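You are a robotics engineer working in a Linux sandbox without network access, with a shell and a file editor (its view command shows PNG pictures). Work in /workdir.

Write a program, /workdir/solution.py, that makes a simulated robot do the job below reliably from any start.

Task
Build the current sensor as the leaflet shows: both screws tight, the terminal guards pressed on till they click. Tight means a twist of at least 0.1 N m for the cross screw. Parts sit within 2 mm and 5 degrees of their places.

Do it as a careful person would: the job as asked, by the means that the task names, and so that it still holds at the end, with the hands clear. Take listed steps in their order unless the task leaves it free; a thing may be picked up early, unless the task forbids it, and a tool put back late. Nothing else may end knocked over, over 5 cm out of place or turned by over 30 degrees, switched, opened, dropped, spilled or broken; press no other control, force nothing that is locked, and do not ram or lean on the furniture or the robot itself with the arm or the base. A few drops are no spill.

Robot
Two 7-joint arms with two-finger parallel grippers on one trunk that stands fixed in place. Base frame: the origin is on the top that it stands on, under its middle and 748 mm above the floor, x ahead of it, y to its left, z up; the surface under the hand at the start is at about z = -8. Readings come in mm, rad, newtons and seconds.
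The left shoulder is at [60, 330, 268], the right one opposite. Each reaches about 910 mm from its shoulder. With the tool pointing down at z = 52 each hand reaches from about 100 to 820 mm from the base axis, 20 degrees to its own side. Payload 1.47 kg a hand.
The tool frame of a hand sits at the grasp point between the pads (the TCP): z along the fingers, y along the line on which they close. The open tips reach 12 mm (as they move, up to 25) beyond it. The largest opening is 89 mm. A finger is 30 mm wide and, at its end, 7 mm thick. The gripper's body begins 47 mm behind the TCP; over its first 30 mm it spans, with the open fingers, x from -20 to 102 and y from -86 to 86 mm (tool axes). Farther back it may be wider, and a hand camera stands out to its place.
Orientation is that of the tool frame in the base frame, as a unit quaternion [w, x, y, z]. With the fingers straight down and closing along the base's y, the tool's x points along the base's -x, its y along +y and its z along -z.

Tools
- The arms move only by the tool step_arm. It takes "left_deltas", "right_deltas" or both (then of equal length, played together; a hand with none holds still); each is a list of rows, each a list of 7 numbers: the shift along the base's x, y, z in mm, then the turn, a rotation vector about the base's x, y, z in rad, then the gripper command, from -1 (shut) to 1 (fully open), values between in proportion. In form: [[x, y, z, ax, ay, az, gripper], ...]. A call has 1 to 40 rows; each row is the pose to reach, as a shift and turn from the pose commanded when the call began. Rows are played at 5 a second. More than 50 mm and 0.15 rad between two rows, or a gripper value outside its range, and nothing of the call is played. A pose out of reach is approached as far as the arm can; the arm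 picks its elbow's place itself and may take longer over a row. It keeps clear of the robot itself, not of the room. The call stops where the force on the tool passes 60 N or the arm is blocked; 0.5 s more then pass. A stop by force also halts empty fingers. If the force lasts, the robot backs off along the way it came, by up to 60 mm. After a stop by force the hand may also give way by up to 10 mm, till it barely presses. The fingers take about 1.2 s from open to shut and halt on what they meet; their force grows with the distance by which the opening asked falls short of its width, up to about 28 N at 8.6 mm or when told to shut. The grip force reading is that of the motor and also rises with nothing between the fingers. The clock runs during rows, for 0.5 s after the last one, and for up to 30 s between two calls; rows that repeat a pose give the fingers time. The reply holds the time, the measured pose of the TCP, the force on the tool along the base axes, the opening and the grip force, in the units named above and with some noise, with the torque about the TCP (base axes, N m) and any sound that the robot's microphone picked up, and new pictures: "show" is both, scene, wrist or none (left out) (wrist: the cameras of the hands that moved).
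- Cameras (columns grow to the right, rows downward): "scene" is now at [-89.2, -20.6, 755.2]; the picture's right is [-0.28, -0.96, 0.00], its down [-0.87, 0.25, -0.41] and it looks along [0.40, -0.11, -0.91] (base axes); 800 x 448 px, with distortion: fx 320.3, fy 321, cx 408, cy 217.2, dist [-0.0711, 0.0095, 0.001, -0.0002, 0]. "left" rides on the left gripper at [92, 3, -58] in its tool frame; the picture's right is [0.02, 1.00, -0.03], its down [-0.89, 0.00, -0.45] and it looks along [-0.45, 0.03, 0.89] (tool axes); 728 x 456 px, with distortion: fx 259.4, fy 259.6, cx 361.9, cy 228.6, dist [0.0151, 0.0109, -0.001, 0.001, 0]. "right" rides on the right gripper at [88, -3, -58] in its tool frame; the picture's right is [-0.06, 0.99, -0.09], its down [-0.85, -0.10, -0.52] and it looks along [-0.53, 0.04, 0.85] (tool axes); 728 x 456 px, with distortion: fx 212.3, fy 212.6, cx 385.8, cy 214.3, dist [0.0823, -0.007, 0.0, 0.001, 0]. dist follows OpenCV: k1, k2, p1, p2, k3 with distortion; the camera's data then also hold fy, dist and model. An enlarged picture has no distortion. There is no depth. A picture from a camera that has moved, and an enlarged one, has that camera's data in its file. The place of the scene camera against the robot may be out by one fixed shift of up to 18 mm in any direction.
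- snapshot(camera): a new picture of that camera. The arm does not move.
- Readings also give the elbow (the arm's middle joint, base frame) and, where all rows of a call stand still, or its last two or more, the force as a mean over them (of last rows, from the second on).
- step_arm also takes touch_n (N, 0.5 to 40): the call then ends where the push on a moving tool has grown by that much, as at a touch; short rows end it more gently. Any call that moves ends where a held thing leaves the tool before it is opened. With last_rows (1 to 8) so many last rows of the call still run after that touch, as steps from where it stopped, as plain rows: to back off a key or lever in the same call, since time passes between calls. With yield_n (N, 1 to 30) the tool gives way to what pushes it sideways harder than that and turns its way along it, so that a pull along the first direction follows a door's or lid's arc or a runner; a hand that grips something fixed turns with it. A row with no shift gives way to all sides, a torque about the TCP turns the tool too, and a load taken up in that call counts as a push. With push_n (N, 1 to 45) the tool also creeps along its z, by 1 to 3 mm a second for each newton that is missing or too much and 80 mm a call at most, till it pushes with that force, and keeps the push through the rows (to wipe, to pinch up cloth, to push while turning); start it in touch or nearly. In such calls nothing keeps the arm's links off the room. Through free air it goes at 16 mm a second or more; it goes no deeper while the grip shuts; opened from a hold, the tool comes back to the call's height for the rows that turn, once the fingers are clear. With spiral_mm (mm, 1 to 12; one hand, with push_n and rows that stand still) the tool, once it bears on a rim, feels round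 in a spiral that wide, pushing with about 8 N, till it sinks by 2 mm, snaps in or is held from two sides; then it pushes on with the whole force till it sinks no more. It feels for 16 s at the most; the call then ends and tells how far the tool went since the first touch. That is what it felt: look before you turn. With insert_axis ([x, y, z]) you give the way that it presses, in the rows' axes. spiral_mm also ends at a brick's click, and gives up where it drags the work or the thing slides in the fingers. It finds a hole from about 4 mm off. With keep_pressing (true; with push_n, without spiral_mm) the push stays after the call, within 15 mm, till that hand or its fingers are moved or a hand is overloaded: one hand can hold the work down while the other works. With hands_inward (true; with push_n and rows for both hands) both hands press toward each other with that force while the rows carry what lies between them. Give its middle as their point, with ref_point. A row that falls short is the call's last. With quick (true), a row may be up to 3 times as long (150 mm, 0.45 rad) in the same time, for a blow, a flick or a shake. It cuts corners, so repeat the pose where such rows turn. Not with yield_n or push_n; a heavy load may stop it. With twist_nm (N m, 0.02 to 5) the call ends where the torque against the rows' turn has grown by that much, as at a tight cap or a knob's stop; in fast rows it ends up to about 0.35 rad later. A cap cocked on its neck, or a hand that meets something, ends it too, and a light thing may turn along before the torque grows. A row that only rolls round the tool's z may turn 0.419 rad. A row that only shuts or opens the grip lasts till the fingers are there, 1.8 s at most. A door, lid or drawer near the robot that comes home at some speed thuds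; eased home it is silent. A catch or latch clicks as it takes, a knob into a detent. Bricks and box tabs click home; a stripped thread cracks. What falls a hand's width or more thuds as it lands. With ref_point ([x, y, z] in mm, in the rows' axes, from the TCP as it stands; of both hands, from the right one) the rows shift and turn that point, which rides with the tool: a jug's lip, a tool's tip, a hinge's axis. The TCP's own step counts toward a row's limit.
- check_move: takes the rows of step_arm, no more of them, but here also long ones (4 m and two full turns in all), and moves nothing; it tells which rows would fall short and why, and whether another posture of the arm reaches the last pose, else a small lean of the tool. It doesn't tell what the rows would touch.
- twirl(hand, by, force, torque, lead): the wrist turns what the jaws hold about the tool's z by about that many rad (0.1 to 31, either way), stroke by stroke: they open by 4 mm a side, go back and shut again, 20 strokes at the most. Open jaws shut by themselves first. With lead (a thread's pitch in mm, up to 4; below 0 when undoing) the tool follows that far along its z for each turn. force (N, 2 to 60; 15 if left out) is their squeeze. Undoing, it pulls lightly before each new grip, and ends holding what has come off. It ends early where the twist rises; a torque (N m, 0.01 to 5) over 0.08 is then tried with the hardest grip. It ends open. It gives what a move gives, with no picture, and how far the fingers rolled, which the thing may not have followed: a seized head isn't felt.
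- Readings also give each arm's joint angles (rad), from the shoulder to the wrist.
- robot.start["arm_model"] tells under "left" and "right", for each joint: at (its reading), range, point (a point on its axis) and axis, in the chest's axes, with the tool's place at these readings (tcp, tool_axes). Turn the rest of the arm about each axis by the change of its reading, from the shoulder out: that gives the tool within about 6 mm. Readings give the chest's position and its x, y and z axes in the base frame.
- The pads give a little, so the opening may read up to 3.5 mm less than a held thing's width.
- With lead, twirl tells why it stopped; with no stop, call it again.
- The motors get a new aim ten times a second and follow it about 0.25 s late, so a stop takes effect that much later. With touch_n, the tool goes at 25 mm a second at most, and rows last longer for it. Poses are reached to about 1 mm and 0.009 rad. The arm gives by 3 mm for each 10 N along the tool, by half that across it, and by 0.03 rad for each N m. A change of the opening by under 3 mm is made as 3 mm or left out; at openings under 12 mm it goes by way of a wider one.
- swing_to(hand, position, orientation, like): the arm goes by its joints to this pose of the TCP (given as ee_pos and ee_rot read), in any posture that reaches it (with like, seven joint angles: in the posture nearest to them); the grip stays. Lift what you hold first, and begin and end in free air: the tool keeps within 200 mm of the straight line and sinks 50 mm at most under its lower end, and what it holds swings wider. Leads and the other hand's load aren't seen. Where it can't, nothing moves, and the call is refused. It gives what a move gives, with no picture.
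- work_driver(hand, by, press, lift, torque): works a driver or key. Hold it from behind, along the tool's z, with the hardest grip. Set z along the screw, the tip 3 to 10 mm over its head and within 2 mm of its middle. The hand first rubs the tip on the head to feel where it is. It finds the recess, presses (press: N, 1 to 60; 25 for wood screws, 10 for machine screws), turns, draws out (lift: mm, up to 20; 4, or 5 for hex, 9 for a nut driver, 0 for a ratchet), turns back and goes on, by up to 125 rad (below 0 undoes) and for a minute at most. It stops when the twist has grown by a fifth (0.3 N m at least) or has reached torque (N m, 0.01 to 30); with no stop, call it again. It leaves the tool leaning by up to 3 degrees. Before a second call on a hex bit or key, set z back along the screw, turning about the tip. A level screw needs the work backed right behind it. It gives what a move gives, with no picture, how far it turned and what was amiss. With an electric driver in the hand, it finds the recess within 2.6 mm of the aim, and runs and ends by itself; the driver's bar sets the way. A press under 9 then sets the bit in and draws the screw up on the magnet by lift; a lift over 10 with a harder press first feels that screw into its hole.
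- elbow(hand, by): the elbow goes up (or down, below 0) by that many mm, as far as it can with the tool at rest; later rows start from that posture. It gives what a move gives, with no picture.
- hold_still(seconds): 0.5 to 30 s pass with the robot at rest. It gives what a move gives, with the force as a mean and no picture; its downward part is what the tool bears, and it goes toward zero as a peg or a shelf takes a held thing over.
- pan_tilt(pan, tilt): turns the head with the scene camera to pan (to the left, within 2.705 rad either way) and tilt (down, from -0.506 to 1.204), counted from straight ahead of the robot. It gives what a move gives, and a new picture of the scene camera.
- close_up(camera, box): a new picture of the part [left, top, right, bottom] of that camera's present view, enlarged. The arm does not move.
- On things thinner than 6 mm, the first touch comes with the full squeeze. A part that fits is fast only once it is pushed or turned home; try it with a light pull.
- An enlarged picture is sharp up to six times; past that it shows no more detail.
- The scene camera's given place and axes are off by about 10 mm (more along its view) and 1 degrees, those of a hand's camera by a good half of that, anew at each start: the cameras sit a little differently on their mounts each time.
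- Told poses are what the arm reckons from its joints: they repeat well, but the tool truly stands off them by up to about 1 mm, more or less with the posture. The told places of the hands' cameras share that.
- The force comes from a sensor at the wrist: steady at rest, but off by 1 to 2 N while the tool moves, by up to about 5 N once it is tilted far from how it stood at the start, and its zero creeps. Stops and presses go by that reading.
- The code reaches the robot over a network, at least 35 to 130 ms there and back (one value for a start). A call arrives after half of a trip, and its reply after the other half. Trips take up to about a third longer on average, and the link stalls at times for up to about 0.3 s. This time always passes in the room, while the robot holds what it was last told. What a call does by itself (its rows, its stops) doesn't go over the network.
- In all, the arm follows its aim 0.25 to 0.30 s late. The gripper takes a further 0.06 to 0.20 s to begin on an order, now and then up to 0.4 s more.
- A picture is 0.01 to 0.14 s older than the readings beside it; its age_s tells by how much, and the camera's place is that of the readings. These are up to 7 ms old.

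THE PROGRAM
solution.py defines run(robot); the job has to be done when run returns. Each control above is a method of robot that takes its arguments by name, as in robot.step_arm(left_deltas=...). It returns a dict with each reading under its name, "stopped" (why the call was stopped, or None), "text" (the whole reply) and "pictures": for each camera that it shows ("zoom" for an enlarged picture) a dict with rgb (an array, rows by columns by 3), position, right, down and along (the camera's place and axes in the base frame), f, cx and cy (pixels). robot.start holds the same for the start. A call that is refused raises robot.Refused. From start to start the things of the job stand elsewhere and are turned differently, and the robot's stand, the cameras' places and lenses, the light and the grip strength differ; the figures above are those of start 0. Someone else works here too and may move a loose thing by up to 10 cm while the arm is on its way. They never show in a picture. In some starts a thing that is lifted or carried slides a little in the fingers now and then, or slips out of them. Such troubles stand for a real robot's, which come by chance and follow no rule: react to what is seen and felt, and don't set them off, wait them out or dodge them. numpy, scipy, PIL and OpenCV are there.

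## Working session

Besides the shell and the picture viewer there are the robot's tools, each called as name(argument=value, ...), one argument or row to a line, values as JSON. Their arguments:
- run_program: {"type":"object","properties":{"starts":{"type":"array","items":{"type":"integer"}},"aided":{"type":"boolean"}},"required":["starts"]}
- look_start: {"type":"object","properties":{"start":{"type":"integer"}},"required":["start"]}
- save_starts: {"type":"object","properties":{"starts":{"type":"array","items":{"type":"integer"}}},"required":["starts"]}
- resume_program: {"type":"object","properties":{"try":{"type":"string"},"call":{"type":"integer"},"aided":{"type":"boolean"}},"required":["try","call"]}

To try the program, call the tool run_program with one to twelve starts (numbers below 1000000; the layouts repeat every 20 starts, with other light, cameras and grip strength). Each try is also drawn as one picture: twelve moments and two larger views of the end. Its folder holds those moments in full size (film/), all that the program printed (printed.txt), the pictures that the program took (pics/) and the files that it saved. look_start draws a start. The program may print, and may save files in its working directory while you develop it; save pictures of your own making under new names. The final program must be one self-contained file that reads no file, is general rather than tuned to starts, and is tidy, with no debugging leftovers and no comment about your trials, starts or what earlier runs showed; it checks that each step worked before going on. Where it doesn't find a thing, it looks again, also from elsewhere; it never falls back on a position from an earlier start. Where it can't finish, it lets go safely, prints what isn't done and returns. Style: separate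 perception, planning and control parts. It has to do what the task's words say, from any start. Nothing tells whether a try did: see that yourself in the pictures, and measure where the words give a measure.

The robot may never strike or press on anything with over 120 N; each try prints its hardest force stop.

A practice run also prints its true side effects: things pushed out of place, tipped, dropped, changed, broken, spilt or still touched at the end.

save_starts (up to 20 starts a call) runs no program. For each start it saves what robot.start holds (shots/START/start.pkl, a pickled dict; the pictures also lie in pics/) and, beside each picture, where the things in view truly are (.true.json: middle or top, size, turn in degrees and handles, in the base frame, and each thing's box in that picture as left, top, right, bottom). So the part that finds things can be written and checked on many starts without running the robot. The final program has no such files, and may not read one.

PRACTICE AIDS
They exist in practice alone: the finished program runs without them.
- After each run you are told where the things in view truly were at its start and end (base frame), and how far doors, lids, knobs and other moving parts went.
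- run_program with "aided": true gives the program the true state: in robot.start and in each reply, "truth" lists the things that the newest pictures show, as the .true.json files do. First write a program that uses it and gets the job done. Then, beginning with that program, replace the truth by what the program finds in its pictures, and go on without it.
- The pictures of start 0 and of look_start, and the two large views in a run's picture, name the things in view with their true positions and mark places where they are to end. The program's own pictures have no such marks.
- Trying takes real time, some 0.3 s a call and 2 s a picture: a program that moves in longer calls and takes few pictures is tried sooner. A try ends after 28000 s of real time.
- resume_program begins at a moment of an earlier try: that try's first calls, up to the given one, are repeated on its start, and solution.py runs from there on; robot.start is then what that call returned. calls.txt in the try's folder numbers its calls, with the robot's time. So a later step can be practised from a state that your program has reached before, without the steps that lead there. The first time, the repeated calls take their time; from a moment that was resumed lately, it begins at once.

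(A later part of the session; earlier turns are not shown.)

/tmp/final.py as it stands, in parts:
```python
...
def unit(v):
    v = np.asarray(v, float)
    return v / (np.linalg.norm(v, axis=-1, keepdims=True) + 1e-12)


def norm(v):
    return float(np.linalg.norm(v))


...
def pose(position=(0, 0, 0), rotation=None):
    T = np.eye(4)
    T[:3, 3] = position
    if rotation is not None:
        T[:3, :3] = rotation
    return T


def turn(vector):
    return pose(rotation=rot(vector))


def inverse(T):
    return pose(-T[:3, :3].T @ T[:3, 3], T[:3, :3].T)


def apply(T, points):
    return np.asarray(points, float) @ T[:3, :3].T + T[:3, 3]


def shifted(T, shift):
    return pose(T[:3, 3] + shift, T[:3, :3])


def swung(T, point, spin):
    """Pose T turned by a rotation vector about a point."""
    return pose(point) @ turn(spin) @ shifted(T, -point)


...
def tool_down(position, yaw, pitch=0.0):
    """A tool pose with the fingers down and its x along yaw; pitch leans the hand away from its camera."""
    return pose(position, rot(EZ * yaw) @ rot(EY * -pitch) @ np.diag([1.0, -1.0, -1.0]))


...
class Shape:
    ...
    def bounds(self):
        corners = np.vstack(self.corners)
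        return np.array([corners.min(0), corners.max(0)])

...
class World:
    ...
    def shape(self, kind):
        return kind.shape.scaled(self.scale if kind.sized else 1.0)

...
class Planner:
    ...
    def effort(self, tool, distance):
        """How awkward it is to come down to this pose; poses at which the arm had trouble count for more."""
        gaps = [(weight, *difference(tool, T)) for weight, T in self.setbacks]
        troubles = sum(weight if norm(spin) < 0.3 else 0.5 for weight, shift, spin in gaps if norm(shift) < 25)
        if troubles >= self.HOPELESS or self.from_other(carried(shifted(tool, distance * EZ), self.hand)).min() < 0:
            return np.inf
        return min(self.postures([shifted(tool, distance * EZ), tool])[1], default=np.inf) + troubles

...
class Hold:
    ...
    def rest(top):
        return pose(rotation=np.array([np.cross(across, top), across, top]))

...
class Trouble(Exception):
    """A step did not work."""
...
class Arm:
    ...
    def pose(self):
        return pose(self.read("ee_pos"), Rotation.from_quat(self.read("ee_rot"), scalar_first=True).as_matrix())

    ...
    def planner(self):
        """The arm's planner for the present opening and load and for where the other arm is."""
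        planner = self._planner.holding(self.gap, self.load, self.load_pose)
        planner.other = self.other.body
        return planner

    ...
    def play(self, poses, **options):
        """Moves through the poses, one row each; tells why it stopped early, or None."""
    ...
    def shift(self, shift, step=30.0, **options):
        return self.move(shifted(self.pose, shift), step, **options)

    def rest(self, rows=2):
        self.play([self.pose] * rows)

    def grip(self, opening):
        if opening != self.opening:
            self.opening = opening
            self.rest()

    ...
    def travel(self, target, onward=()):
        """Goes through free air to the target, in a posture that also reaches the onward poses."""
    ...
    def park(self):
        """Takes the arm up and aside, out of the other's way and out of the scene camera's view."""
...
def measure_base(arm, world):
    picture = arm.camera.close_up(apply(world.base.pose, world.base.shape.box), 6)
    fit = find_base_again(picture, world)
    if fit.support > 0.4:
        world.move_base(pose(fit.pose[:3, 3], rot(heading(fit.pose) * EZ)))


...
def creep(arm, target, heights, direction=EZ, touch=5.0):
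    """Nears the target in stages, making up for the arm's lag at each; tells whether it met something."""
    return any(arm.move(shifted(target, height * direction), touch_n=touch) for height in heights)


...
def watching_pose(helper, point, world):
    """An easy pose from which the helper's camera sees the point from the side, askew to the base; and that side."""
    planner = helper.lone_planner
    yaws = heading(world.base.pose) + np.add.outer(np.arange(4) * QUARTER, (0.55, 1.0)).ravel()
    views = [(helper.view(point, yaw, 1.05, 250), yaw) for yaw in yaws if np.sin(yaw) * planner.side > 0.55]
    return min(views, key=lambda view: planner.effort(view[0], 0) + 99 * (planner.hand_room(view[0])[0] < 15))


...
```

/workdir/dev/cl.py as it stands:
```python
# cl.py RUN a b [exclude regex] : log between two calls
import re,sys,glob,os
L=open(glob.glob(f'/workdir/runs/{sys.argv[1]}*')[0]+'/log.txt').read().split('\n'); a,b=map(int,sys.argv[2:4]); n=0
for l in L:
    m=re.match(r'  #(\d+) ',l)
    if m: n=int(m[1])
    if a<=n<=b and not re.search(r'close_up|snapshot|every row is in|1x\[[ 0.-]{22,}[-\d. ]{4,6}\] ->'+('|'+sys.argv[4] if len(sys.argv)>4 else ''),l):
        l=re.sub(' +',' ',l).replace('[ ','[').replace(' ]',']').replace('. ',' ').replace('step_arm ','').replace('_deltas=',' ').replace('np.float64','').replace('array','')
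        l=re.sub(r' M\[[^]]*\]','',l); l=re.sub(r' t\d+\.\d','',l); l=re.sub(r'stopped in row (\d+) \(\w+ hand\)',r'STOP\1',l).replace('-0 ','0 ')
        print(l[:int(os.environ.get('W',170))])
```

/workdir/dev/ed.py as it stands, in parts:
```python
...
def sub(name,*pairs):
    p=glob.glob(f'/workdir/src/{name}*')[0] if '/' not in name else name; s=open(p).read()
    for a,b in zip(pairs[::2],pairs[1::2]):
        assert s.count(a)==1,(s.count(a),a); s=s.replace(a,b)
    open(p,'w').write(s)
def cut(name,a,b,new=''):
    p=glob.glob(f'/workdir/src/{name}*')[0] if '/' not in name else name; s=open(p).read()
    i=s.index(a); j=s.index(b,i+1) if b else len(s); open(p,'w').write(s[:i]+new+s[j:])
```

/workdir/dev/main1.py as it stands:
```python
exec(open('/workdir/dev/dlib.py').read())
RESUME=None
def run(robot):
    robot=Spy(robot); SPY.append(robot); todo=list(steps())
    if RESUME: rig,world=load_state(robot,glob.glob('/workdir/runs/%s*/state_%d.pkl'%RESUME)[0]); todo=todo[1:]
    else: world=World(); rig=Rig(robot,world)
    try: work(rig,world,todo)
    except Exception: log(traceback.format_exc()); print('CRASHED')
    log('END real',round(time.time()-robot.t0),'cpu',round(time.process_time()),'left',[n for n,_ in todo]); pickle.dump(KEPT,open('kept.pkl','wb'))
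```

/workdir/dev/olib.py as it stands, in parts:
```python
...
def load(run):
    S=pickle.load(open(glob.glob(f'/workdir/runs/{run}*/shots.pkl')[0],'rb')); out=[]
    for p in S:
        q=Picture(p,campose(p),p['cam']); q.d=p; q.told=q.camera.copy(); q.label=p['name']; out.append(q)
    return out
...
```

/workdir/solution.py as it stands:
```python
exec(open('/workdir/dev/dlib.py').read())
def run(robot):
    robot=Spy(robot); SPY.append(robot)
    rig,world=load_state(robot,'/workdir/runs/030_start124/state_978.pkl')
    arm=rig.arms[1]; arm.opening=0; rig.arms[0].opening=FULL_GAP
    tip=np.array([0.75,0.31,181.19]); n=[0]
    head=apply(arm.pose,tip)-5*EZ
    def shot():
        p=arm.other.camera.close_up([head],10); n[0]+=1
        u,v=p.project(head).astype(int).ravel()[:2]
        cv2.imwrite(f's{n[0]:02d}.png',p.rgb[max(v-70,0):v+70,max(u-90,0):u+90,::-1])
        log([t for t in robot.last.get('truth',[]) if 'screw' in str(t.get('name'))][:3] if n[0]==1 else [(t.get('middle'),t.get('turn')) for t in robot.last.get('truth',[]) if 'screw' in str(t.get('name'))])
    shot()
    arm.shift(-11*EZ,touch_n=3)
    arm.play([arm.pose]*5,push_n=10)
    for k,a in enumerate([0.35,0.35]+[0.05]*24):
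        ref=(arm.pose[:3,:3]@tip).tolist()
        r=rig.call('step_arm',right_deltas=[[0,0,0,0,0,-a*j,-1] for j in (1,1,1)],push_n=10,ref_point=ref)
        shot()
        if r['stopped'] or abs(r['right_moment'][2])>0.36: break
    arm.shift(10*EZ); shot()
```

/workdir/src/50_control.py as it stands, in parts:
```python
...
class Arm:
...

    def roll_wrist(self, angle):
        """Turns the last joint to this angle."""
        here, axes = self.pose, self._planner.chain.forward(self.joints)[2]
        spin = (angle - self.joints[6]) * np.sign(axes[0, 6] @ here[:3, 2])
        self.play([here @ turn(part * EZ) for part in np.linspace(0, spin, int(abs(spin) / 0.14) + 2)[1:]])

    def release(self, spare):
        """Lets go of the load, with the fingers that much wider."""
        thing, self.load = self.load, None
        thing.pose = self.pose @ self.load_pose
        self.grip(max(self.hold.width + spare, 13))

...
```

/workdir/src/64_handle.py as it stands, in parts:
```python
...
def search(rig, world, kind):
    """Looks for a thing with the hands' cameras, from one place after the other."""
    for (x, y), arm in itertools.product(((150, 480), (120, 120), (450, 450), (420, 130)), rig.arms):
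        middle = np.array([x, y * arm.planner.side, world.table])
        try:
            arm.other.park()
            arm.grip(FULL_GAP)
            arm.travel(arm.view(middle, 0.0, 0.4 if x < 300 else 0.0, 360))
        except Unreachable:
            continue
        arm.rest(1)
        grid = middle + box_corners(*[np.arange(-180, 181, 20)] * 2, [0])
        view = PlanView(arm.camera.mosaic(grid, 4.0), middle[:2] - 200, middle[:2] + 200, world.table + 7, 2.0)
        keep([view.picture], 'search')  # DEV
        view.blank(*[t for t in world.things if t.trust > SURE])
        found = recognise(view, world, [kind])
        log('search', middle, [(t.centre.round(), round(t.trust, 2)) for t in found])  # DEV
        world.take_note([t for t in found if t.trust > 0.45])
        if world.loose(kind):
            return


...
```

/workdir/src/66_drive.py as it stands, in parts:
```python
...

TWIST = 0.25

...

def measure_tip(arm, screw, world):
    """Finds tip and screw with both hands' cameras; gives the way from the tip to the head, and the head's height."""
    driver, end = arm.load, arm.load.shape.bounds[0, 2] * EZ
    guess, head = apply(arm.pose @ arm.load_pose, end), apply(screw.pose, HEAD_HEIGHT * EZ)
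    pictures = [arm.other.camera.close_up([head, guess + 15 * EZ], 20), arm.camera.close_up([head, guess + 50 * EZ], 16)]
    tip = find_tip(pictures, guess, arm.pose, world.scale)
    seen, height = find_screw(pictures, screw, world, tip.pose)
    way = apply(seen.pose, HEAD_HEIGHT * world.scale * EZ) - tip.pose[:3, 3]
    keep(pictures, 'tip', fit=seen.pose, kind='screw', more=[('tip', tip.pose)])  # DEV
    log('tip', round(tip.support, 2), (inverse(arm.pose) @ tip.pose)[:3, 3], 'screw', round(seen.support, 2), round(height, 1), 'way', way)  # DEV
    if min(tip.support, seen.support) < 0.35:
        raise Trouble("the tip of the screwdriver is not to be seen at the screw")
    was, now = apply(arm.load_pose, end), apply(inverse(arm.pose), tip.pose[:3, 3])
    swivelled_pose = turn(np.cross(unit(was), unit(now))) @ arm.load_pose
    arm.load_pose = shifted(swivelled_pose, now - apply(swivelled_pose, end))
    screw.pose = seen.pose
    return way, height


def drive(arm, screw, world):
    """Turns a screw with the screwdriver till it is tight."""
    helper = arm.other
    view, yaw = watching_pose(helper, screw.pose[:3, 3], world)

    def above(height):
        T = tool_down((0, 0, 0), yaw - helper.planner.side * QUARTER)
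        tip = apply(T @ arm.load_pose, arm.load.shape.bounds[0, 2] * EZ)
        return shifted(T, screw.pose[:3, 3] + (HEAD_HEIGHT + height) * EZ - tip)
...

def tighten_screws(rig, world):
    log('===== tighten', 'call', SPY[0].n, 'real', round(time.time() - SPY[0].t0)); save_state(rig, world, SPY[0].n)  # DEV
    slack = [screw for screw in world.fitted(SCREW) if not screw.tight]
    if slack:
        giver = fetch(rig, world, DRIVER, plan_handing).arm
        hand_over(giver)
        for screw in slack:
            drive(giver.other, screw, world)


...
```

resume_program(
  try="030_start124",
  call=1034,
  aided=true,
)

```text
start 124: the program ran to its end; ended at 1512 s after 30 calls; force stops 0; side effects: cs driver is still touched; picture: runs/032_start124/film.png
truly, at the start (base frame, mm): steel core middle [246.0, -89.0, 5.0], turned -21.0 degrees; copper bar middle [520.0, 245.0, -5.0], turned -98.0 degrees; sensing block middle [143.0, -114.0, 0.0], turned 162.0 degrees; steel core middle [278.0, 60.0, 5.0], turned -30.0 degrees; copper bar middle [347.0, 208.0, -5.0], turned -115.0 degrees; sensing block middle [404.0, 316.0, 0.0], turned -165.0 degrees; steel core middle [192.0, -102.0, 5.0], turned 32.0 degrees; copper bar middle [425.0, 124.0, 7.0], turned -75.0 degrees; sensing block middle [461.0, 61.0, 0.0], turned -81.0 degrees; long circuit board middle [23.0, -161.0, 3.0], turned 107.0 degrees; sensor hood middle [499.0, -375.0, 5.0], turned -98.0 degrees; cross screw middle [273.0, -198.0, -3.0], turned -156.0 degrees; terminal guard middle [150.0, -263.0, 0.0], turned -79.0 degrees; cross screw middle [317.0, 97.0, -3.0], turned -20.0 degrees; terminal guard middle [366.0, -182.0, 0.0], turned -12.0 degrees; leaflet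 middle [631.0, -56.0, 120.0], turned -97.0 degrees
truly, at the end (base frame, mm): copper bar middle [357.0, -97.0, 16.0], turned 84.0 degrees; copper bar middle [366.0, -9.0, 17.0], turned 84.0 degrees; copper bar middle [361.0, -53.0, 17.0], turned -96.0 degrees; long circuit board middle [361.0, -53.0, 44.0], turned -96.0 degrees; sensor hood middle [361.0, -53.0, 32.0], turned -97.0 degrees; cross screw middle [369.0, 20.0, 40.0], turned 178.0 degrees; terminal guard middle [150.0, -263.0, 0.0], turned -79.0 degrees; cross screw middle [354.0, -126.0, 39.0], turned 9.0 degrees; terminal guard middle [366.0, -182.0, 0.0], turned -12.0 degrees; cross screwdriver middle [372.0, 19.0, 145.0], turned -13.0 degrees; current sensor base middle [361.0, -53.0, 21.0], turned -96.0 degrees; leaflet middle [631.0, -56.0, 120.0], turned -97.0 degrees; capacitor middle [667.0, 295.0, 16.0], turned -90.0 degrees; capacitor middle [670.0, 336.0, 16.0], turned -94.0 degrees; capacitor middle [714.0, 294.0, 16.0], turned -92.0 degrees; parts bin middle [714.0, 314.0, 29.0], turned -92.0 degrees
```

```bash
cd /workdir && grep -v close_up runs/032_start124/log.txt | sed 's/step_arm right_deltas=//; s/ref_point=[^]]*]//' | cut -c1-700
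```

```text
  #979 hold_still seconds=0.5
[{'name': 'cross screw', 'centre': [368.0, 21.0, 38.0], 'size': [11.0, 11.0, 16.0], 'yaw': -165.0, 'tilt': 0, 'foot_top_z': [31.0, 46.0]}, {'name': 'cross screw', 'centre': [354.0, -125.0, 38.0], 'size': [11.0, 11.0, 16.0], 'yaw': 10.0, 'tilt': 0, 'foot_top_z': [31.0, 46.0]}, {'name': 'cross screwdriver', 'centre': [370.0, 25.0, 151.0], 'size': [200.0, 33.0, 30.0], 'yaw': 52.0, 'tilt': 87, 'foot_top_z': [50.0, 252.0], 'handles': [[368.0, 22.0, 207.0]]}]
  #981 t1492.4 1x[  0.   0. -11.   0.   0.   0.  -1.] touch_n=3 -> [367.0, 23.0, 228.1] F[-0.1, 0.3, 0.6] M[-0.08, 0.01, 0.0] g28.8  stopped in row 1 (right hand): TOUCH
  #982 t1494.1 5x[ 0.  0.  0.  0.  0.  0. -1.] push_n=10 -> [367.1, 23.5, 228.0] F[-1.8, -1.2, 10.5] M[-0.47, 0.28, 0.0] g28.8  
  #983 t1495.3 3x[ 0.    0.    0.    0.    0.   -0.35 -1.  ] push_n=10  -> [368.7, 23.6, 228.1] F[-2.2, -1.2, 10.4] M[-0.37, 0.33, 0.01] g28.8  
[(None, None), (None, None), (None, None)]
  #985 t1496.6 3x[ 0.    0.    0.    0.    0.   -0.35 -1.  ] push_n=10  -> [369.7, 22.8, 227.8] F[-1.7, -0.5, 9.9] M[-0.31, 0.29, -0.05] g28.8  
[(None, None), (None, None), (None, None)]
  #987 t1498.0 3x[ 0.    0.    0.    0.    0.   -0.05 -1.  ] push_n=10  -> [368.6, 22.8, 227.0] F[-1.1, -0.5, 8.3] M[-0.18, 0.29, 0.01] g28.8  
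[(None, None), (None, None), (None, None)]
  #989 t1499.4 3x[ 0.    0.    0.    0.    0.   -0.05 -1.  ] push_n=10  -> [369.6, 23.1, 226.9] F[-1.5, -0.8, 10.0] M[-0.22, 0.23, 0.02] g28.8  
[(None, None), (None, None), (None, None)]
  #991 t1500.8 3x[ 0.    0.    0.    0.    0.   -0.05 -1.  ] push_n=10  -> [369.3, 23.1, 226.9] F[-1.4, -0.9, 10.1] M[-0.24, 0.25, 0.01] g28.8  
[(None, None), (None, None), (None, None)]
  #993 t1502.2 3x[ 0.    0.    0.    0.    0.   -0.05 -1.  ] push_n=10  -> [369.6, 23.0, 226.9] F[-1.3, -0.5, 10.1] M[-0.33, 0.18, 0.12] g28.8  
[(None, None), (None, None), (None, None)]
  #995 t1503.5 3x[ 0.    0.    0.    0.    0.   -0.05 -1.  ] push_n=10  -> [369.8, 22.8, 226.9] F[-0.8, -0.6, 9.6] M[-0.25, 0.18, 0.21] g28.8  
[(None, None), (None, None), (None, None)]
  #997 t1504.9 3x[ 0.    0.    0.    0.    0.   -0.05 -1.  ] push_n=10  -> [369.2, 23.1, 226.9] F[-0.9, -0.3, 9.5] M[-0.2, 0.14, 0.25] g28.8  
[(None, None), (None, None), (None, None)]
  #999 t1506.3 3x[ 0.    0.    0.    0.    0.   -0.05 -1.  ] push_n=10  -> [369.1, 22.6, 227.0] F[-0.7, -0.3, 9.3] M[-0.21, 0.14, 0.28] g28.8  
[(None, None), (None, None), (None, None)]
  #1001 t1507.7 3x[ 0.    0.    0.    0.    0.   -0.05 -1.  ] push_n=10  -> [369.6, 23.2, 227.0] F[-1.4, -0.7, 10.3] M[-0.3, 0.14, 0.26] g28.8  
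[(None, None), (None, None), (None, None)]
  #1003 t1509.0 3x[ 0.    0.    0.    0.    0.   -0.05 -1.  ] push_n=10  -> [369.2, 23.4, 227.0] F[-0.8, -0.9, 11.2] M[-0.36, 0.15, 0.35] g28.8  
[(None, None), (None, None), (None, None)]
  #1005 t1510.4 3x[ 0.    0.    0.    0.    0.   -0.05 -1.  ] push_n=10  -> [369.5, 23.1, 227.0] F[-0.5, -1.0, 11.0] M[-0.29, 0.08, 0.37] g28.8  
[(None, None), (None, None), (None, None)]
  #1007 t1511.4 1x[ 0.  0. 10.  0.  0.  0. -1.] -> [368.9, 21.5, 228.7] F[2.1, 0.9, 0.3] M[0.05, -0.35, 0.31] g28.8  
[(None, None), (None, None), (None, None)]
```

```bash
cd /workdir
cat src/10_geom.py | sed -n 1,80p; cat dev/ed.py
```

```text
# ----------------------------------------------------------------------------------------------
# Geometry (poses are 4 x 4 matrices, lengths in mm)
# ----------------------------------------------------------------------------------------------

EX, EY, EZ = np.eye(3)
AXES = (EX, EY, EZ, -EX, -EY, -EZ)
QUARTER = np.pi / 2
first = operator.itemgetter(0)


def best_of(scored, count):
    return sorted(scored, key=first, reverse=True)[:count]


def unit(v):
    v = np.asarray(v, float)
    return v / (np.linalg.norm(v, axis=-1, keepdims=True) + 1e-12)


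def norm(v):
    return float(np.linalg.norm(v))


def wrap(angle, period=2 * np.pi):
    return (angle + period / 2) % period - period / 2


def rot(vector):
    return cv2.Rodrigues(np.asarray(vector, float))[0]


def rotvec(matrix):
    return Rotation.from_matrix(matrix[:3, :3]).as_rotvec()


def pose(position=(0, 0, 0), rotation=None):
    T = np.eye(4)
    T[:3, 3] = position
    if rotation is not None:
        T[:3, :3] = rotation
    return T


def turn(vector):
    return pose(rotation=rot(vector))


def inverse(T):
    return pose(-T[:3, :3].T @ T[:3, 3], T[:3, :3].T)


def apply(T, points):
    return np.asarray(points, float) @ T[:3, :3].T + T[:3, 3]


def shifted(T, shift):
    return pose(T[:3, 3] + shift, T[:3, :3])


def swung(T, point, spin):
    """Pose T turned by a rotation vector about a point."""
    return pose(point) @ turn(spin) @ shifted(T, -point)


def heading(T):
    return float(np.arctan2(T[1, 0], T[0, 0]))


def tilt(T):
    return float(np.arccos(np.clip(T[2, 2], -1, 1)))


def difference(A, B):
    """The shift and the rotation vector that lead from pose A to pose B."""
    return B[:3, 3] - A[:3, 3], rotvec(B[:3, :3] @ A[:3, :3].T)


def tool_down(position, yaw, pitch=0.0):
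    """A tool pose with the fingers down and its x along yaw; pitch leans the hand away from its camera."""
    return pose(position, rot(EZ * yaw) @ rot(EY * -pitch) @ np.diag([1.0, -1.0, -1.0]))
import glob
def sub(name,*pairs):
    p=glob.glob(f'/workdir/src/{name}*')[0] if '/' not in name else name; s=open(p).read()
    for a,b in zip(pairs[::2],pairs[1::2]):
        assert s.count(a)==1,(s.count(a),a); s=s.replace(a,b)
    open(p,'w').write(s)
def cut(name,a,b,new=''):
    p=glob.glob(f'/workdir/src/{name}*')[0] if '/' not in name else name; s=open(p).read()
    i=s.index(a); j=s.index(b,i+1) if b else len(s); open(p,'w').write(s[:i]+new+s[j:])
```

```bash
cd /workdir/dev && cat > /tmp/e.py <<'EOF'
from ed import *
cut('66','def drive(arm, screw, world):','def tighten_screws','''def stroke(arm, screw, world):
    """Sets the bit into the screw's head and turns it once under pressure; tells whether the screw is tight."""
    for _ in range(4):
        way, _ = measure_tip(arm, screw, world)
        if norm(way[:2]) < 0.9 and way[2] > -7:
            break
        arm.shift(way + 4.5 * EZ, touch_n=3)
    arm.shift(-12 * EZ, touch_n=3)
    angles = [0, 0, 0, 0, *np.linspace(0, STROKE, 30), STROKE - 0.08, STROKE - 0.08]
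    poses = [swung(arm.pose, apply(arm.pose, held_tip(arm)), -angle * EZ) for angle in angles]
    if "torque" not in (arm.play(poses, push_n=10, twist_nm=TWIST) or ""):
        return False
    arm.shift(6 * EZ)
    way, height = measure_tip(arm, screw, world)
    return norm(way[:2]) < 3.5 and height < 2.5


def drive(arm, screw, world):
    """Turns a screw with the screwdriver till it is tight, while the other hand's camera watches."""
    def above(height, angle=0.0):
        place = screw.pose[:3, 3] + (HEAD_HEIGHT + height + norm(held_tip(arm))) * EZ
        return tool_down(place, yaw - angle) @ turn(np.cross(unit(held_tip(arm)), EZ))

    helper = arm.other
    helper.park()
    view, yaw = watching_pose(helper, screw.pose[:3, 3], world)
    yaw -= min((-QUARTER, QUARTER), key=lambda angle: arm.planner.effort(above(0, angle + STROKE / 2), 35))
    arm.travel(above(35), [above(0), above(0, STROKE)])
    arm.rest(1)
    measure_base(arm, world)
    helper.grip(FULL_GAP)
    helper.travel(view)
    for _ in range(10):
        creep(arm, above(0), (20, 14), touch=3.0)
        screw.tight = stroke(arm, screw, world)
        arm.shift(28 * EZ, 12)
        if screw.tight:
            return
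    raise Trouble("a screw does not get tight")


''')
sub('66','TWIST = 0.25','TWIST, STROKE = 0.22, 2.6',
'''def measure_tip(arm, screw, world):''','''def held_tip(arm):
    """The point of the held screwdriver in the tool frame."""
    return apply(arm.load_pose, arm.load.shape.bounds[0, 2] * EZ)


def measure_tip(arm, screw, world):''',
'''    driver, end = arm.load, arm.load.shape.bounds[0, 2] * EZ
    guess, head = apply(arm.pose @ arm.load_pose, end), apply(screw.pose, HEAD_HEIGHT * EZ)
''','''    arm.rest(1)
    guess, head = apply(arm.pose, held_tip(arm)), apply(screw.pose, HEAD_HEIGHT * EZ)
''',
'''    was, now = apply(arm.load_pose, end), apply(inverse(arm.pose), tip.pose[:3, 3])
    swivelled_pose = turn(np.cross(unit(was), unit(now))) @ arm.load_pose
    arm.load_pose = shifted(swivelled_pose, now - apply(swivelled_pose, end))
''','''    point = apply(inverse(arm.pose), tip.pose[:3, 3])
    arm.load_pose = turn(np.cross(unit(held_tip(arm)), unit(point))) @ arm.load_pose
    arm.load_pose = shifted(arm.load_pose, point - held_tip(arm))
''')
cut('50','    def roll_wrist','    def release')
EOF
python3 /tmp/e.py 2>&1 || PYTHONPATH=. python3 /tmp/e.py; cd ..; grep -n "roll_wrist" src/*.py
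cat > dev/res.sh <<'EOF'
#!/bin/bash
# res.sh [RUN CALL] : installs the dev harness, for a resume or for a fresh run
cd /workdir; cp dev/main1.py solution.py
[ -n "$1" ] && sed -i "s/^RESUME=None/RESUME=('$1',$2)/" solution.py
grep ^RESUME solution.py
EOF
chmod +x dev/res.sh; dev/res.sh 030_start124 978
```

```text
Traceback (most recent call last):
  File "/tmp/e.py", line 1, in <module>
    from ed import *
ModuleNotFoundError: No module named 'ed'
RESUME=('030_start124',978)
```

resume_program(
  try="030_start124",
  call=978,
)

```text
start 124: the simulator could not run this start; take another
```

```bash
cd /workdir; ls runs | tail -3; ls runs/033_start124 2>/dev/null; tail -5 runs/033_start124/log.txt 2>/dev/null | cut -c1-250; df -h . | tail -1; free -m
```

```text
031_start124
032_start124
033_start124
kept
log.txt
pics
printed.txt
solution.py
state_1118.pkl
state_1170.pkl
state_1193.pkl
state_1290.pkl
state_1300.pkl
state_1437.pkl
state_1447.pkl
state_979.pkl
  #1447 close_up camera=right box=[263 112 590 317]
anyhow (0.34, np.float64(1.98), array([407.99, -60.23,  15.29]), 2) (0.66, np.float64(1.74), array([429.56, -28.53,   1.23]), 108)
look terminal guard 0.34 [407.99 -60.23  15.29] [ 3.63 -3.94 -3.41] 2 views 3
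TROUBLE Lost('the terminal guard is not where it seemed to be') ['fit_part', 'fetch', 'make_way', 'make_sure_of'] call 1447
===== terminal guard call 1447 real 704
/dev/vda        252G  5.9G   76G   8% /
               total        used        free      shared  buff/cache   available
Mem:            3984         381        3501          13         338        3602
Swap:              0           0           0
```

```bash
cd /workdir && ls -la --time-style=full-iso runs/033_start124 | cut -c24-; W=200 python3 dev/cl.py 033_start124 1018 1200 close_up | cut -c1-200
```

```text
nt    4096 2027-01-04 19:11:59.321410863 +0000 .
nt    4096 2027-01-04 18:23:22.545034854 +0000 ..
nt   28672 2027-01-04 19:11:59.336256593 +0000 .link
nt    4096 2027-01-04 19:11:59.317157878 +0000 kept
nt   68304 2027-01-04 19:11:59.321410863 +0000 log.txt
nt   12288 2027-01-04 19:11:48.293513905 +0000 pics
nt       0 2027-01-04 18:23:22.867613894 +0000 printed.txt
nt     551 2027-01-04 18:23:22.552982989 +0000 solution.py
nt 5922527 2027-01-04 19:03:33.085281675 +0000 state_1118.pkl
nt 5922828 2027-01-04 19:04:45.488808782 +0000 state_1170.pkl
nt 5922616 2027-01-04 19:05:27.364222003 +0000 state_1193.pkl
nt 5922828 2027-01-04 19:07:47.548251591 +0000 state_1290.pkl
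nt 5922616 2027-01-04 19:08:09.787475647 +0000 state_1300.pkl
nt 5922828 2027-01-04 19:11:36.933750610 +0000 state_1437.pkl
nt 5922616 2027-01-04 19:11:59.324898725 +0000 state_1447.pkl
nt 5922296 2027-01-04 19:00:16.306765758 +0000 state_979.pkl
 #1018 left 4x[26 84 48 0 0 0 0.02] -> [367.5, 89.8, 267.4] F[0.2, -0.2, 1.9] g45.1 
 #1019 swing_to hand=left position=[310 410 320.] like=[0.92 -1.13 -0.65 2.35 -0.6 1.79 0.46] -> [309.6, 410.4, 320.1] F[-0.2, 0.1, 0.6] g45.1 [0.86 -1.1 -0.64 2.35 -0.57 1.76 0.42] 
 #1021 right 23x[41 59 -13 -0.34 -0.61 2.69 -1.] -> [368.9, 20.9, 259.8] F[-0.2, 0.5, -0.4] g28.8 
base 0.7 [-0.07 0.17 0.23] 0
 #1024 left 2x[0 0 0 0 0 0 1.] -> [309.8, 409.9, 320.0] F[-0.4, 0.0, 0.7] g88.8 
 #1026 left 12x[131 -302 -169 -0.23 0.48 0.88 1.] -> [440.9, 107.9, 150.4] F[0.3, 0.0, 1.0] g88.8 
 #1027 right 1x[0 0 -15 0 -0.01 0 -1.] touch_n=3.0 -> [369.1, 21.0, 244.7] F[0.1, 0.2, -0.7] g28.8 
 #1028 right 1x[0 0 -6 0 0 0 -1.] touch_n=3.0 -> [369.1, 20.9, 239.1] F[0.1, 0.5, -0.1] g28.8 
tip 0.6 [2.35 -0.7 180.73] screw 0.67 -0.4 way [0.18 -1.72 -11.08]
 #1032 right 1x[0 -2 -7 0 0 0 -1.] touch_n=3 -> [369.0, 18.7, 232.6] F[-0.2, 0.8, -0.6] g28.8 
tip 0.64 [2.26 -0.68 180.9] screw 0.6 0.2 way [1.18 1.38 -3.84]
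 #1036 right 1x[1 1 1 0 0 0 -1.] touch_n=3 -> [370.3, 19.7, 233.2] F[0.2, 0.6, -0.3] g28.8 
tip 0.65 [2.48 -0.77 180.92] screw 0.63 0.3 way [0.09 0.4 -4.55]
 #1040 right 1x[0 0 -12 0 0 0 -1.] touch_n=3 -> [369.8, 20.8, 227.4] F[0.3, 0.0, 0.9] g28.8 STOP1: TOUCH
 #1041 right 36x[-4 1 0 0 0 -2.52 -1.] push_n=10 twist_nm=0.22 -> [368.6, 19.8, 226.6] F[0.0, 0.0, 1.0] g28.8 STOP18: the torque grew by the amount asked; the commanded pose is now the measured one
 #1042 right 1x[0 0 6 0 0 0 -1.] -> [368.4, 19.5, 232.7] F[0.1, 0.3, -0.7] g28.8 
tip 0.67 [3.15 -0.53 179.94] screw 0.59 0.1 way [-1.32 -1.18 -5.36]
 #1046 right 3x[0 0 28 0 0 0 -1.] -> [368.8, 19.5, 261.0] F[-0.4, 0.4, -0.4] g28.8 
 #1047 swing_to hand=left position=[431.63 548.18 301.7] like=[0.72 -0.47 -0.85 2.16 -0.82 1.36 0.01] -> [431.2, 548.6, 302.1] F[-0.8, 0.4, 0.3] g88.8 [0.65 -0.44 -0.81 2.17 -0.79 1.33 -0.01] 
 #1048 swing_to hand=left position=[310 410 320.] like=[0.92 -1.13 -0.65 2.35 -0.6 1.79 0.46] -> [309.7, 409.4, 320.0] F[0.0, 0.3, 0.4] g88.8 [0.84 -1.09 -0.63 2.36 -0.56 1.75 0.4] 
 #1050 right 9x[-14 -144 2 -0.02 -0.01 0.96 -1.] -> [354.7, -124.6, 262.1] F[0.0, 0.3, -0.4] g28.8 
base 0.65 [-0.58 0.68 0.4] -3
 #1054 left 15x[116 -447 -168 -0.23 0.48 0.88 1.] -> [426.2, -37.0, 151.9] F[0.0, -0.7, 0.6] g88.8 
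 #1055 right 1x[-1 0 -14 0 0 0 -1.] touch_n=3.0 -> [354.1, -124.9, 248.6] F[0.0, 0.1, -0.4] g28.8 
 #1056 right 1x[-1 1 -7 0 0 0 -1.] touch_n=3.0 -> [352.9, -123.4, 241.6] F[-0.3, 0.2, -0.6] g28.8 
tip 0.66 [2.26 -0.27 180.28] screw 0.61 0.2 way [1.31 0.23 -13.1]
 #1060 right 1x[1 0 -9 0 0 0 -1.] touch_n=3 -> [354.1, -123.3, 232.9] F[-0.1, 0.6, -0.3] g28.8 
tip 0.7 [2.26 -0.66 180.52] screw 0.7 -0.0 way [0.17 0.39 -4.15]
 #1064 right 1x[0 0 -12 0 0 0 -1.] touch_n=3 -> [353.9, -123.5, 227.3] F[-0.1, 0.8, 0.3] g28.8 STOP1: TOUCH
 #1065 right 36x[1 -1 0 0 0 -2.52 -1.] push_n=10 twist_nm=0.22 -> [356.2, -123.5, 226.6] F[-0.1, 0.6, 0.7] g28.8 STOP19: the torque grew by the amount asked; the commanded pose is now the measured one
 #1066 right 1x[0 0 6 0 0 0 -1.] -> [355.5, -123.2, 232.4] F[-0.1, 0.6, -0.6] g28.8 
tip 0.66 [3.19 -0.32 179.68] screw 0.67 -0.1 way [-1.61 -0.96 -5.18]
 #1070 right 3x[0 0 28 0 0 0 -1.] -> [355.9, -123.5, 260.7] F[-0.3, 0.2, -0.9] g28.8 
 #1071 swing_to hand=left position=[310 410 320.] like=[0.92 -1.13 -0.65 2.35 -0.6 1.79 0.46] -> [309.7, 410.0, 320.0] F[0.1, 0.0, 0.0] g88.8 [0.93 -1.14 -0.66 2.35 -0.6 1.79 0.47] 
 #1073 right 15x[-28 84 14 0.48 0.3 -1.69 -1.] -> [327.5, -39.4, 274.7] F[0.1, 0.0, -0.7] g28.8 
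 #1074 left 2x[0 0 0 0 0 0 0.02] -> [310.0, 409.6, 319.9] F[-0.3, 0.0, 0.5] g45.6 
 #1076 left 14x[58 -320 -52 -0.68 0.92 1.14 0.02] -> [368.3, 89.9, 268.4] F[0.3, 0.1, 1.7] g45.6 
slid? 0.6277546945976615 0.7425887137980222
held 0.63 [-0.5 -0.41 0.38] [4 3 1.] at [0.8 -0.56 85.25]
 #1080 left 3x[-23 -71 -41 0.01 0 0 0.02] touch_n=5.0 -> [345.0, 18.8, 227.0] F[0.4, -0.1, 1.1] g45.6 
 #1081 left 1x[-3 -8 -4 0 0 0 0.02] touch_n=5.0 -> [341.4, 10.7, 222.1] F[0.7, -0.2, 1.9] g45.6 
 #1082 left 1x[0 -3 -1 0 0 0 0.02] touch_n=5.0 -> [341.8, 8.0, 222.5] F[0.4, -0.4, 1.8] g45.6 
 #1083 left 1x[-1 -2 -3 0 0 0 0.02] touch_n=5.0 -> [341.1, 5.9, 219.1] F[0.0, -0.1, 1.4] g45.6 
at grasp [-0.37 0.01 0.67]
 #1084 left 2x[0 0 0 0 0 0 -1.] -> [340.9, 6.0, 219.1] F[-1.4, 0.4, 1.6] g26.9 
 #1085 right 2x[0 0 0 0 0 0 0.07] -> [327.9, -39.6, 274.4] F[-0.1, 0.2, 0.3] g47.9 
 #1086 right 4x[-12 -46 88 0 0 0 0.07] -> [315.2, -85.7, 362.1] F[-0.3, 0.2, 0.2] g47.9 
 #1087 right 2x[0 0 50 0 0 0 0.07] -> [316.2, -85.2, 412.4] F[-0.1, 0.2, 0.6] g47.9 
 #1088 swing_to hand=right position=[310 -410 320.] like=[0.92 -1.13 -0.65 2.35 -0.6 1.79 0.46] -> [309.5, -410.0, 320.0] F[-0.1, 0.4, 0.2] g47.9 [0.85 -1.09 -0.64 2.35 -0.56 1.75 0.4] 
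 #1090 left 24x[144 -148 -168 -0.25 -1.38 -2.57 -1.] -> [484.8, -142.0, 51.1] F[0.1, 0.2, 0.5] g26.9 
 #1091 left 1x[1 0 -16 0 0 0 -1.] touch_n=3.0 -> [485.7, -141.5, 34.3] F[-0.1, -0.1, 0.6] g26.9 
 #1092 left 1x[0 -1 -9 0 0 0 -1.] touch_n=3.0 -> [485.9, -143.2, 25.6] F[-0.4, 0.0, 0.2] g26.9 
 #1093 left 1x[0 1 -8 0 0 0 -1.] touch_n=3.0 -> [485.8, -142.7, 21.0] F[-0.7, 0.0, 0.7] g26.9 STOP1: TOUCH
laid down screwdriver [485.47 -142.21 21.38] [-0.33 0.49 0.38]
 #1094 left 2x[0 0 0 0 0 0 -0.17] -> [485.8, -142.7, 21.0] F[-0.5, -0.1, 0.3] g36.7 
 #1095 left 3x[0 -3 45 0 0 0 -0.17] -> [486.0, -146.0, 66.7] F[-0.3, -0.1, 0.2] g36.7 
 #1096 left 3x[0 0 75 0 0 0 -0.17] -> [486.1, -144.4, 140.2] F[-0.4, 0.4, -0.2] g36.7 
 #1097 swing_to hand=left position=[310 410 320.] like=[0.92 -1.13 -0.65 2.35 -0.6 1.79 0.46] -> [309.5, 410.0, 320.0] F[-0.1, 0.4, 0.3] g36.7 [0.84 -1.09 -0.64 2.35 -0.56 1.75 0.41] 
survey 
 bar rack 0.85 [455 172 -1.] 0 
 board rack 0.91 [316 -273 -2.] 0 
 screw holder 0.56 [243 -38 -0.] 0 
 screwdriver 0.74 [487 -150 8.] 90 
 terminal guard 0.83 [367 -182 -0.] 0 
 terminal guard 0.71 [150 -263 -0.] 0
driver off by [1.57 0.21 1.72] -0.026527444756716978
===== terminal guard call 1118 real 197
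plans [('left', 5.4, [367.0, -182.0, -0.0]), None] cpu 29
 #1119 left 2x[0 0 0 0 0 0 -0.58] -> [309.8, 409.7, 320.0] F[-0.1, 0.5, 0.2] g18.8 
 #1120 swing_to hand=left position=[381.57 -185.33 135.56] like=[0.89 0.55 0.15 1.56 -0.09 1.04 -2.28] -> [381.2, -185.6, 134.9] F[-0.4, 0.4, 0.4] g18.8 [0.85 0.56 0.21 1.55 -0.13 1.04 -2.25] 
 #1122 left 1x[0 0 1 0 0 0 -0.58] -> [381.9, -185.5, 136.7] F[-0.5, 0.2, 0.0] g18.8 
neighbour board rack 0.81 [-1.75 -0.9 0.3]
neighbour screwdriver 0.77 [-0.27 2.55 -0.16]
 #1126 left 1x[9 44 5 0 0 0 -0.58] -> [389.4, -142.3, 141.8] F[0.0, -0.2, 0.7] g18.8 
 #1129 left 2x[-18 -88 0 0 0 0 -0.58] -> [373.3, -229.7, 142.1] F[0.1, -0.1, 0.6] g18.8 
anyhow (0.6, (2.38), ([365.44, -182.93, -6.54]), 0) (0.6, (2.33), ([365.43, -182.93, -6.54]), 0)
look terminal guard 0.6 [365.44 -182.93 -6.54] [-1.46 -0.68 0.51] 0 views 3
plan left 4.4 hold [-15 0 34.73] [0 0 -1.] open 5 to [318.05 -46.84 26.17] [0 0 1.] 11
 #1133 left 5x[7 43 -79 0 0 0 -0.58] -> [379.5, -186.7, 63.2] F[-0.1, -0.3, 0.4] g18.8 
check 0.58 [-0.26 -0.47 0.]
 #1136 left 1x[0 0 -19 0 0 0 -0.58] touch_n=5.0 -> [379.4, -186.3, 43.0] F[0.2, 0.0, 0.7] g18.8 
 #1137 left 1x[0 0 -9 0 0 0 -0.58] touch_n=5.0 -> [379.1, -186.4, 35.0] F[-0.2, 0.0, 0.9] g18.8 
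 #1138 left 1x[1 0 -5 0 0 0 -0.58] touch_n=5.0 -> [380.9, -186.6, 29.6] F[0.0, 0.2, 0.7] g18.8 
 #1139 left 1x[-1 0 -1 0 0 0 -0.58] touch_n=5.0 -> [379.7, -186.3, 28.2] F[-0.4, 0.0, 1.0] g18.8 
at grasp [0.15 -0.2 -0.01]
 #1140 left 2x[0 0 0 0 0 0 -1.] -> [379.7, -186.3, 28.5] F[0.1, 0.0, 0.9] g12.9 
 #1141 left 3x[0 0 30 0 0 0 -1.] -> [379.5, -185.6, 58.3] F[-0.2, -0.1, 0.4] g12.9 
 #1143 left 15x[-60 153 45 0 0 1.67 -1.] -> [319.4, -32.8, 103.6] F[0.0, -0.3, 0.4] g12.9 
slid? 0.6918244454887301 0.767975257632125
held 0.69 [-0.49 -0.32 0.46] [1 -16 5.] at [14.31 -0.32 35.5]
base 0.6 [-0.15 -1.07 0.16] -1
 #1147 left 1x[0 0 -10 -0.01 0 0 -1.] touch_n=5.0 -> [319.4, -33.0, 93.6] F[0.1, 0.1, 0.6] g12.9 
 #1148 left 1x[0 0 -24 -0.01 0 0 -1.] touch_n=5.0 -> [319.1, -33.1, 69.5] F[-0.5, 0.2, 0.4] g12.9 
slid? 0.6535027909146456 0.8244267093629986
held 0.82 [-1.3 0.01 2.3] [0 -41 1.] at [13.01 -0.31 37.8]
base 0.7 [-0.27 -0.66 0.02] 1
 #1152 left 1x[-1 0 -1 -0.04 0.01 0.01 -1.] touch_n=5.0 -> [318.6, -33.4, 68.4] F[-0.1, 0.0, 0.3] g12.9 
 #1153 left 1x[0 0 -2 0 0 0 -1.] touch_n=5.0 -> [318.7, -33.6, 66.5] F[-0.1, -0.2, 0.3] g12.9 
 #1154 left 1x[0 0 -3 0 0 0 -1.] touch_n=5.0 -> [318.4, -33.1, 63.3] F[0.0, -0.4, 0.3] g12.9 
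 #1155 left 1x[0 0 -1 0 0 0 -1.] touch_n=5.0 -> [318.7, -33.2, 63.0] F[0.3, 0.0, 1.0] g12.9 
crept False [0.14 -0.27 0.34]
held 0.84 [0.09 0.14 0.21] [0 -3 1.] at [13.11 -0.17 38.01]
 #1158 left 2x[0 0 0 0 0 0 -0.62] -> [318.8, -33.2, 63.1] F[-0.1, -0.1, 0.5] g16.8 
 #1159 left 5x[0 0 60 0 0 0 -0.62] -> [318.1, -33.0, 123.0] F[0.1, 0.3, 0.5] g16.8 
 #1160 left 1x[0 0 25 0 0 0 -0.62] -> [318.5, -32.8, 146.9] F[0.2, 0.0, 0.6] g16.8 
 #1161 swing_to hand=left position=[310 410 320.] like=[0.92 -1.13 -0.65 2.35 -0.6 1.79 0.46] -> [309.8, 410.0, 319.7] F[-0.3, -0.1, 0.5] g16.8 [0.85 -1.09 -0.64 2.35 -0.56 1.75 0.41] 
 #1162 right 2x[0 0 0 0 0 0 -1.] -> [309.8, -410.3, 319.4] F[0.3, 0.2, 0.3] g0.0 
 #1164 right 24x[6 362 -222 0 0 1.47 -1.] -> [316.0, -48.1, 97.9] F[-0.1, -0.1, 0.2] g0.0 
base 0.67 [0.93 1.3 -0.29] 3
 #1167 right 1x[1 1 -27 0 0 0.01 -1.] touch_n=3.0 -> [316.5, -47.2, 70.6] F[0.0, 0.0, 0.3] g0.0 
 #1168 right 1x[1 0 -8 0 0 0 -1.] touch_n=3.0 -> [317.9, -47.3, 62.5] F[0.1, 0.3, 0.4] g0.0 
 #1169 right 1x[-1 0 -9 0 0 0 -1.] touch_n=3.0 -> [316.9, -46.9, 56.4] F[0.2, 0.1, 0.0] g0.0 heard: snap | STOP1: TOUCH heard=snap
guard height True -0.4457357833163016
guard pressed snap -0.4457357833163016 [0.2 0.1 0.]
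 #1170 right 5x[0 0 50 0 0 0 -1.] -> [318.2, -47.0, 107.1] F[0.0, 0.0, 0.0] g0.0 
===== terminal guard call 1170 real 270
plans [None] cpu 44
make way terminal guard [150.15 -263.18 -0.16] 6.0887792125051465
 #1171 right 2x[0 0 50 0 0 0 -1.] -> [317.4, -47.4, 157.1] F[0.4, 0.1, -0.2] g0.0 
 #1172 swing_to hand=right position=[310 -410 320.] like=[0.92 -1.13 -0.65 2.35 -0.6 1.79 0.46] -> [309.8, -410.2, 319.9] F[0.1, 0.3, 0.0] g0.0 [0.85 -1.09 -0.64 2.35 -0.56 1.75 0.41] 
 #1173 left 2x[0 0 0 0 0 0 -0.47] -> [309.8, 410.1, 319.6] F[-0.2, -0.3, 0.5] g24.1 
 #1174 swing_to hand=left position=[133.82 -180.89 165.93] like=[2.97 0.1 -1.51 2.44 0.24 0.2 3.02] -> [133.7, -181.2, 166.1] F[0.3, 0.1, 1.0] g24.1 [2.97 0.14 -1.5 2.43 0.39 0.22 2.92] 
 #1176 left 2x[0 0 -50 0 0 0 -0.47] -> [133.8, -181.2, 115.9] F[0.0, 0.3, 1.5] g24.1 
 #1179 left 1x[44 9 5 0 0 0 -0.47] -> [177.0, -171.6, 121.1] F[0.2, -0.4, 1.5] g24.1 
 #1182 left 2x[-35 -54 0 0 0 0 -0.47] -> [142.6, -226.3, 120.5] F[0.3, -0.5, 1.7] g24.1 
anyhow (0.6, (2.34), ([148.18, -264.47, -7.01]), 0) (0.6, (2.29), ([148.18, -264.46, -7.]), 0)
look terminal guard 0.6 [148.18 -264.47 -7.01] [-1.97 -1.3 0.04] 0 views 3
plan left 6.1 hold [32.22 0 28.32] [-0.48 0 -0.88] open 10 to [320 -440 -7.05] [0 0 1.] 8
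 #1185 swing_to hand=left position=[139.04 -216.33 127.02] like=[2.04 0.24 -0.55 2.32 0.46 0.13 2.84] -> [138.9, -216.1, 127.6] F[0.4, 0.4, 0.8] g24.1 [2.04 0.24 -0.56 2.32 0.45 0.13 2.85] 
 #1187 left 2x[0 0 -76 0 0 0 -0.47] -> [138.7, -216.2, 50.5] F[0.1, -0.2, 0.9] g24.1 
check 0.59 [0.21 -1.08 0.]
 #1190 left 1x[2 -10 -16 0 0 0 -0.47] touch_n=5.0 -> [140.6, -226.2, 35.1] F[0.1, 0.0, 1.0] g24.1 
 #1191 left 1x[1 -5 -9 0 0 0 -0.47] touch_n=5.0 -> [141.9, -231.6, 26.2] F[0.2, 0.0, 1.5] g24.1 
 #1192 left 1x[0 -1 -3 0 0 0 -0.47] touch_n=5.0 -> [141.4, -231.7, 23.4] F[-0.2, -0.6, 1.2] g24.1 STOP1: TOUCH
at grasp [0.87 -2.22 -2.09]
 #1193 left 2x[-4 19 35 0 0 0 -0.47] -> [137.8, -212.8, 58.4] F[-0.2, 0.2, 1.2] g24.1 
TROUBLE Lost('the terminal guard did not come between the fingers') ['fit_part', 'fetch', 'make_way', 'take', 'grasp'] call 1193
===== terminal guard call 1193 real 312
 #1194 left 2x[0 0 50 0 0 0 -0.47] -> [138.0, -212.2, 108.3] F[0.1, -0.2, 1.0] g24.1 
 #1195 swing_to hand=left position=[310 410 320.] like=[0.92 -1.13 -0.65 2.35 -0.6 1.79 0.46] -> [309.5, 410.4, 320.0] F[-0.5, -0.2, 0.5] g24.1 [0.84 -1.09 -0.63 2.36 -0.56 1.75 0.4] 
```

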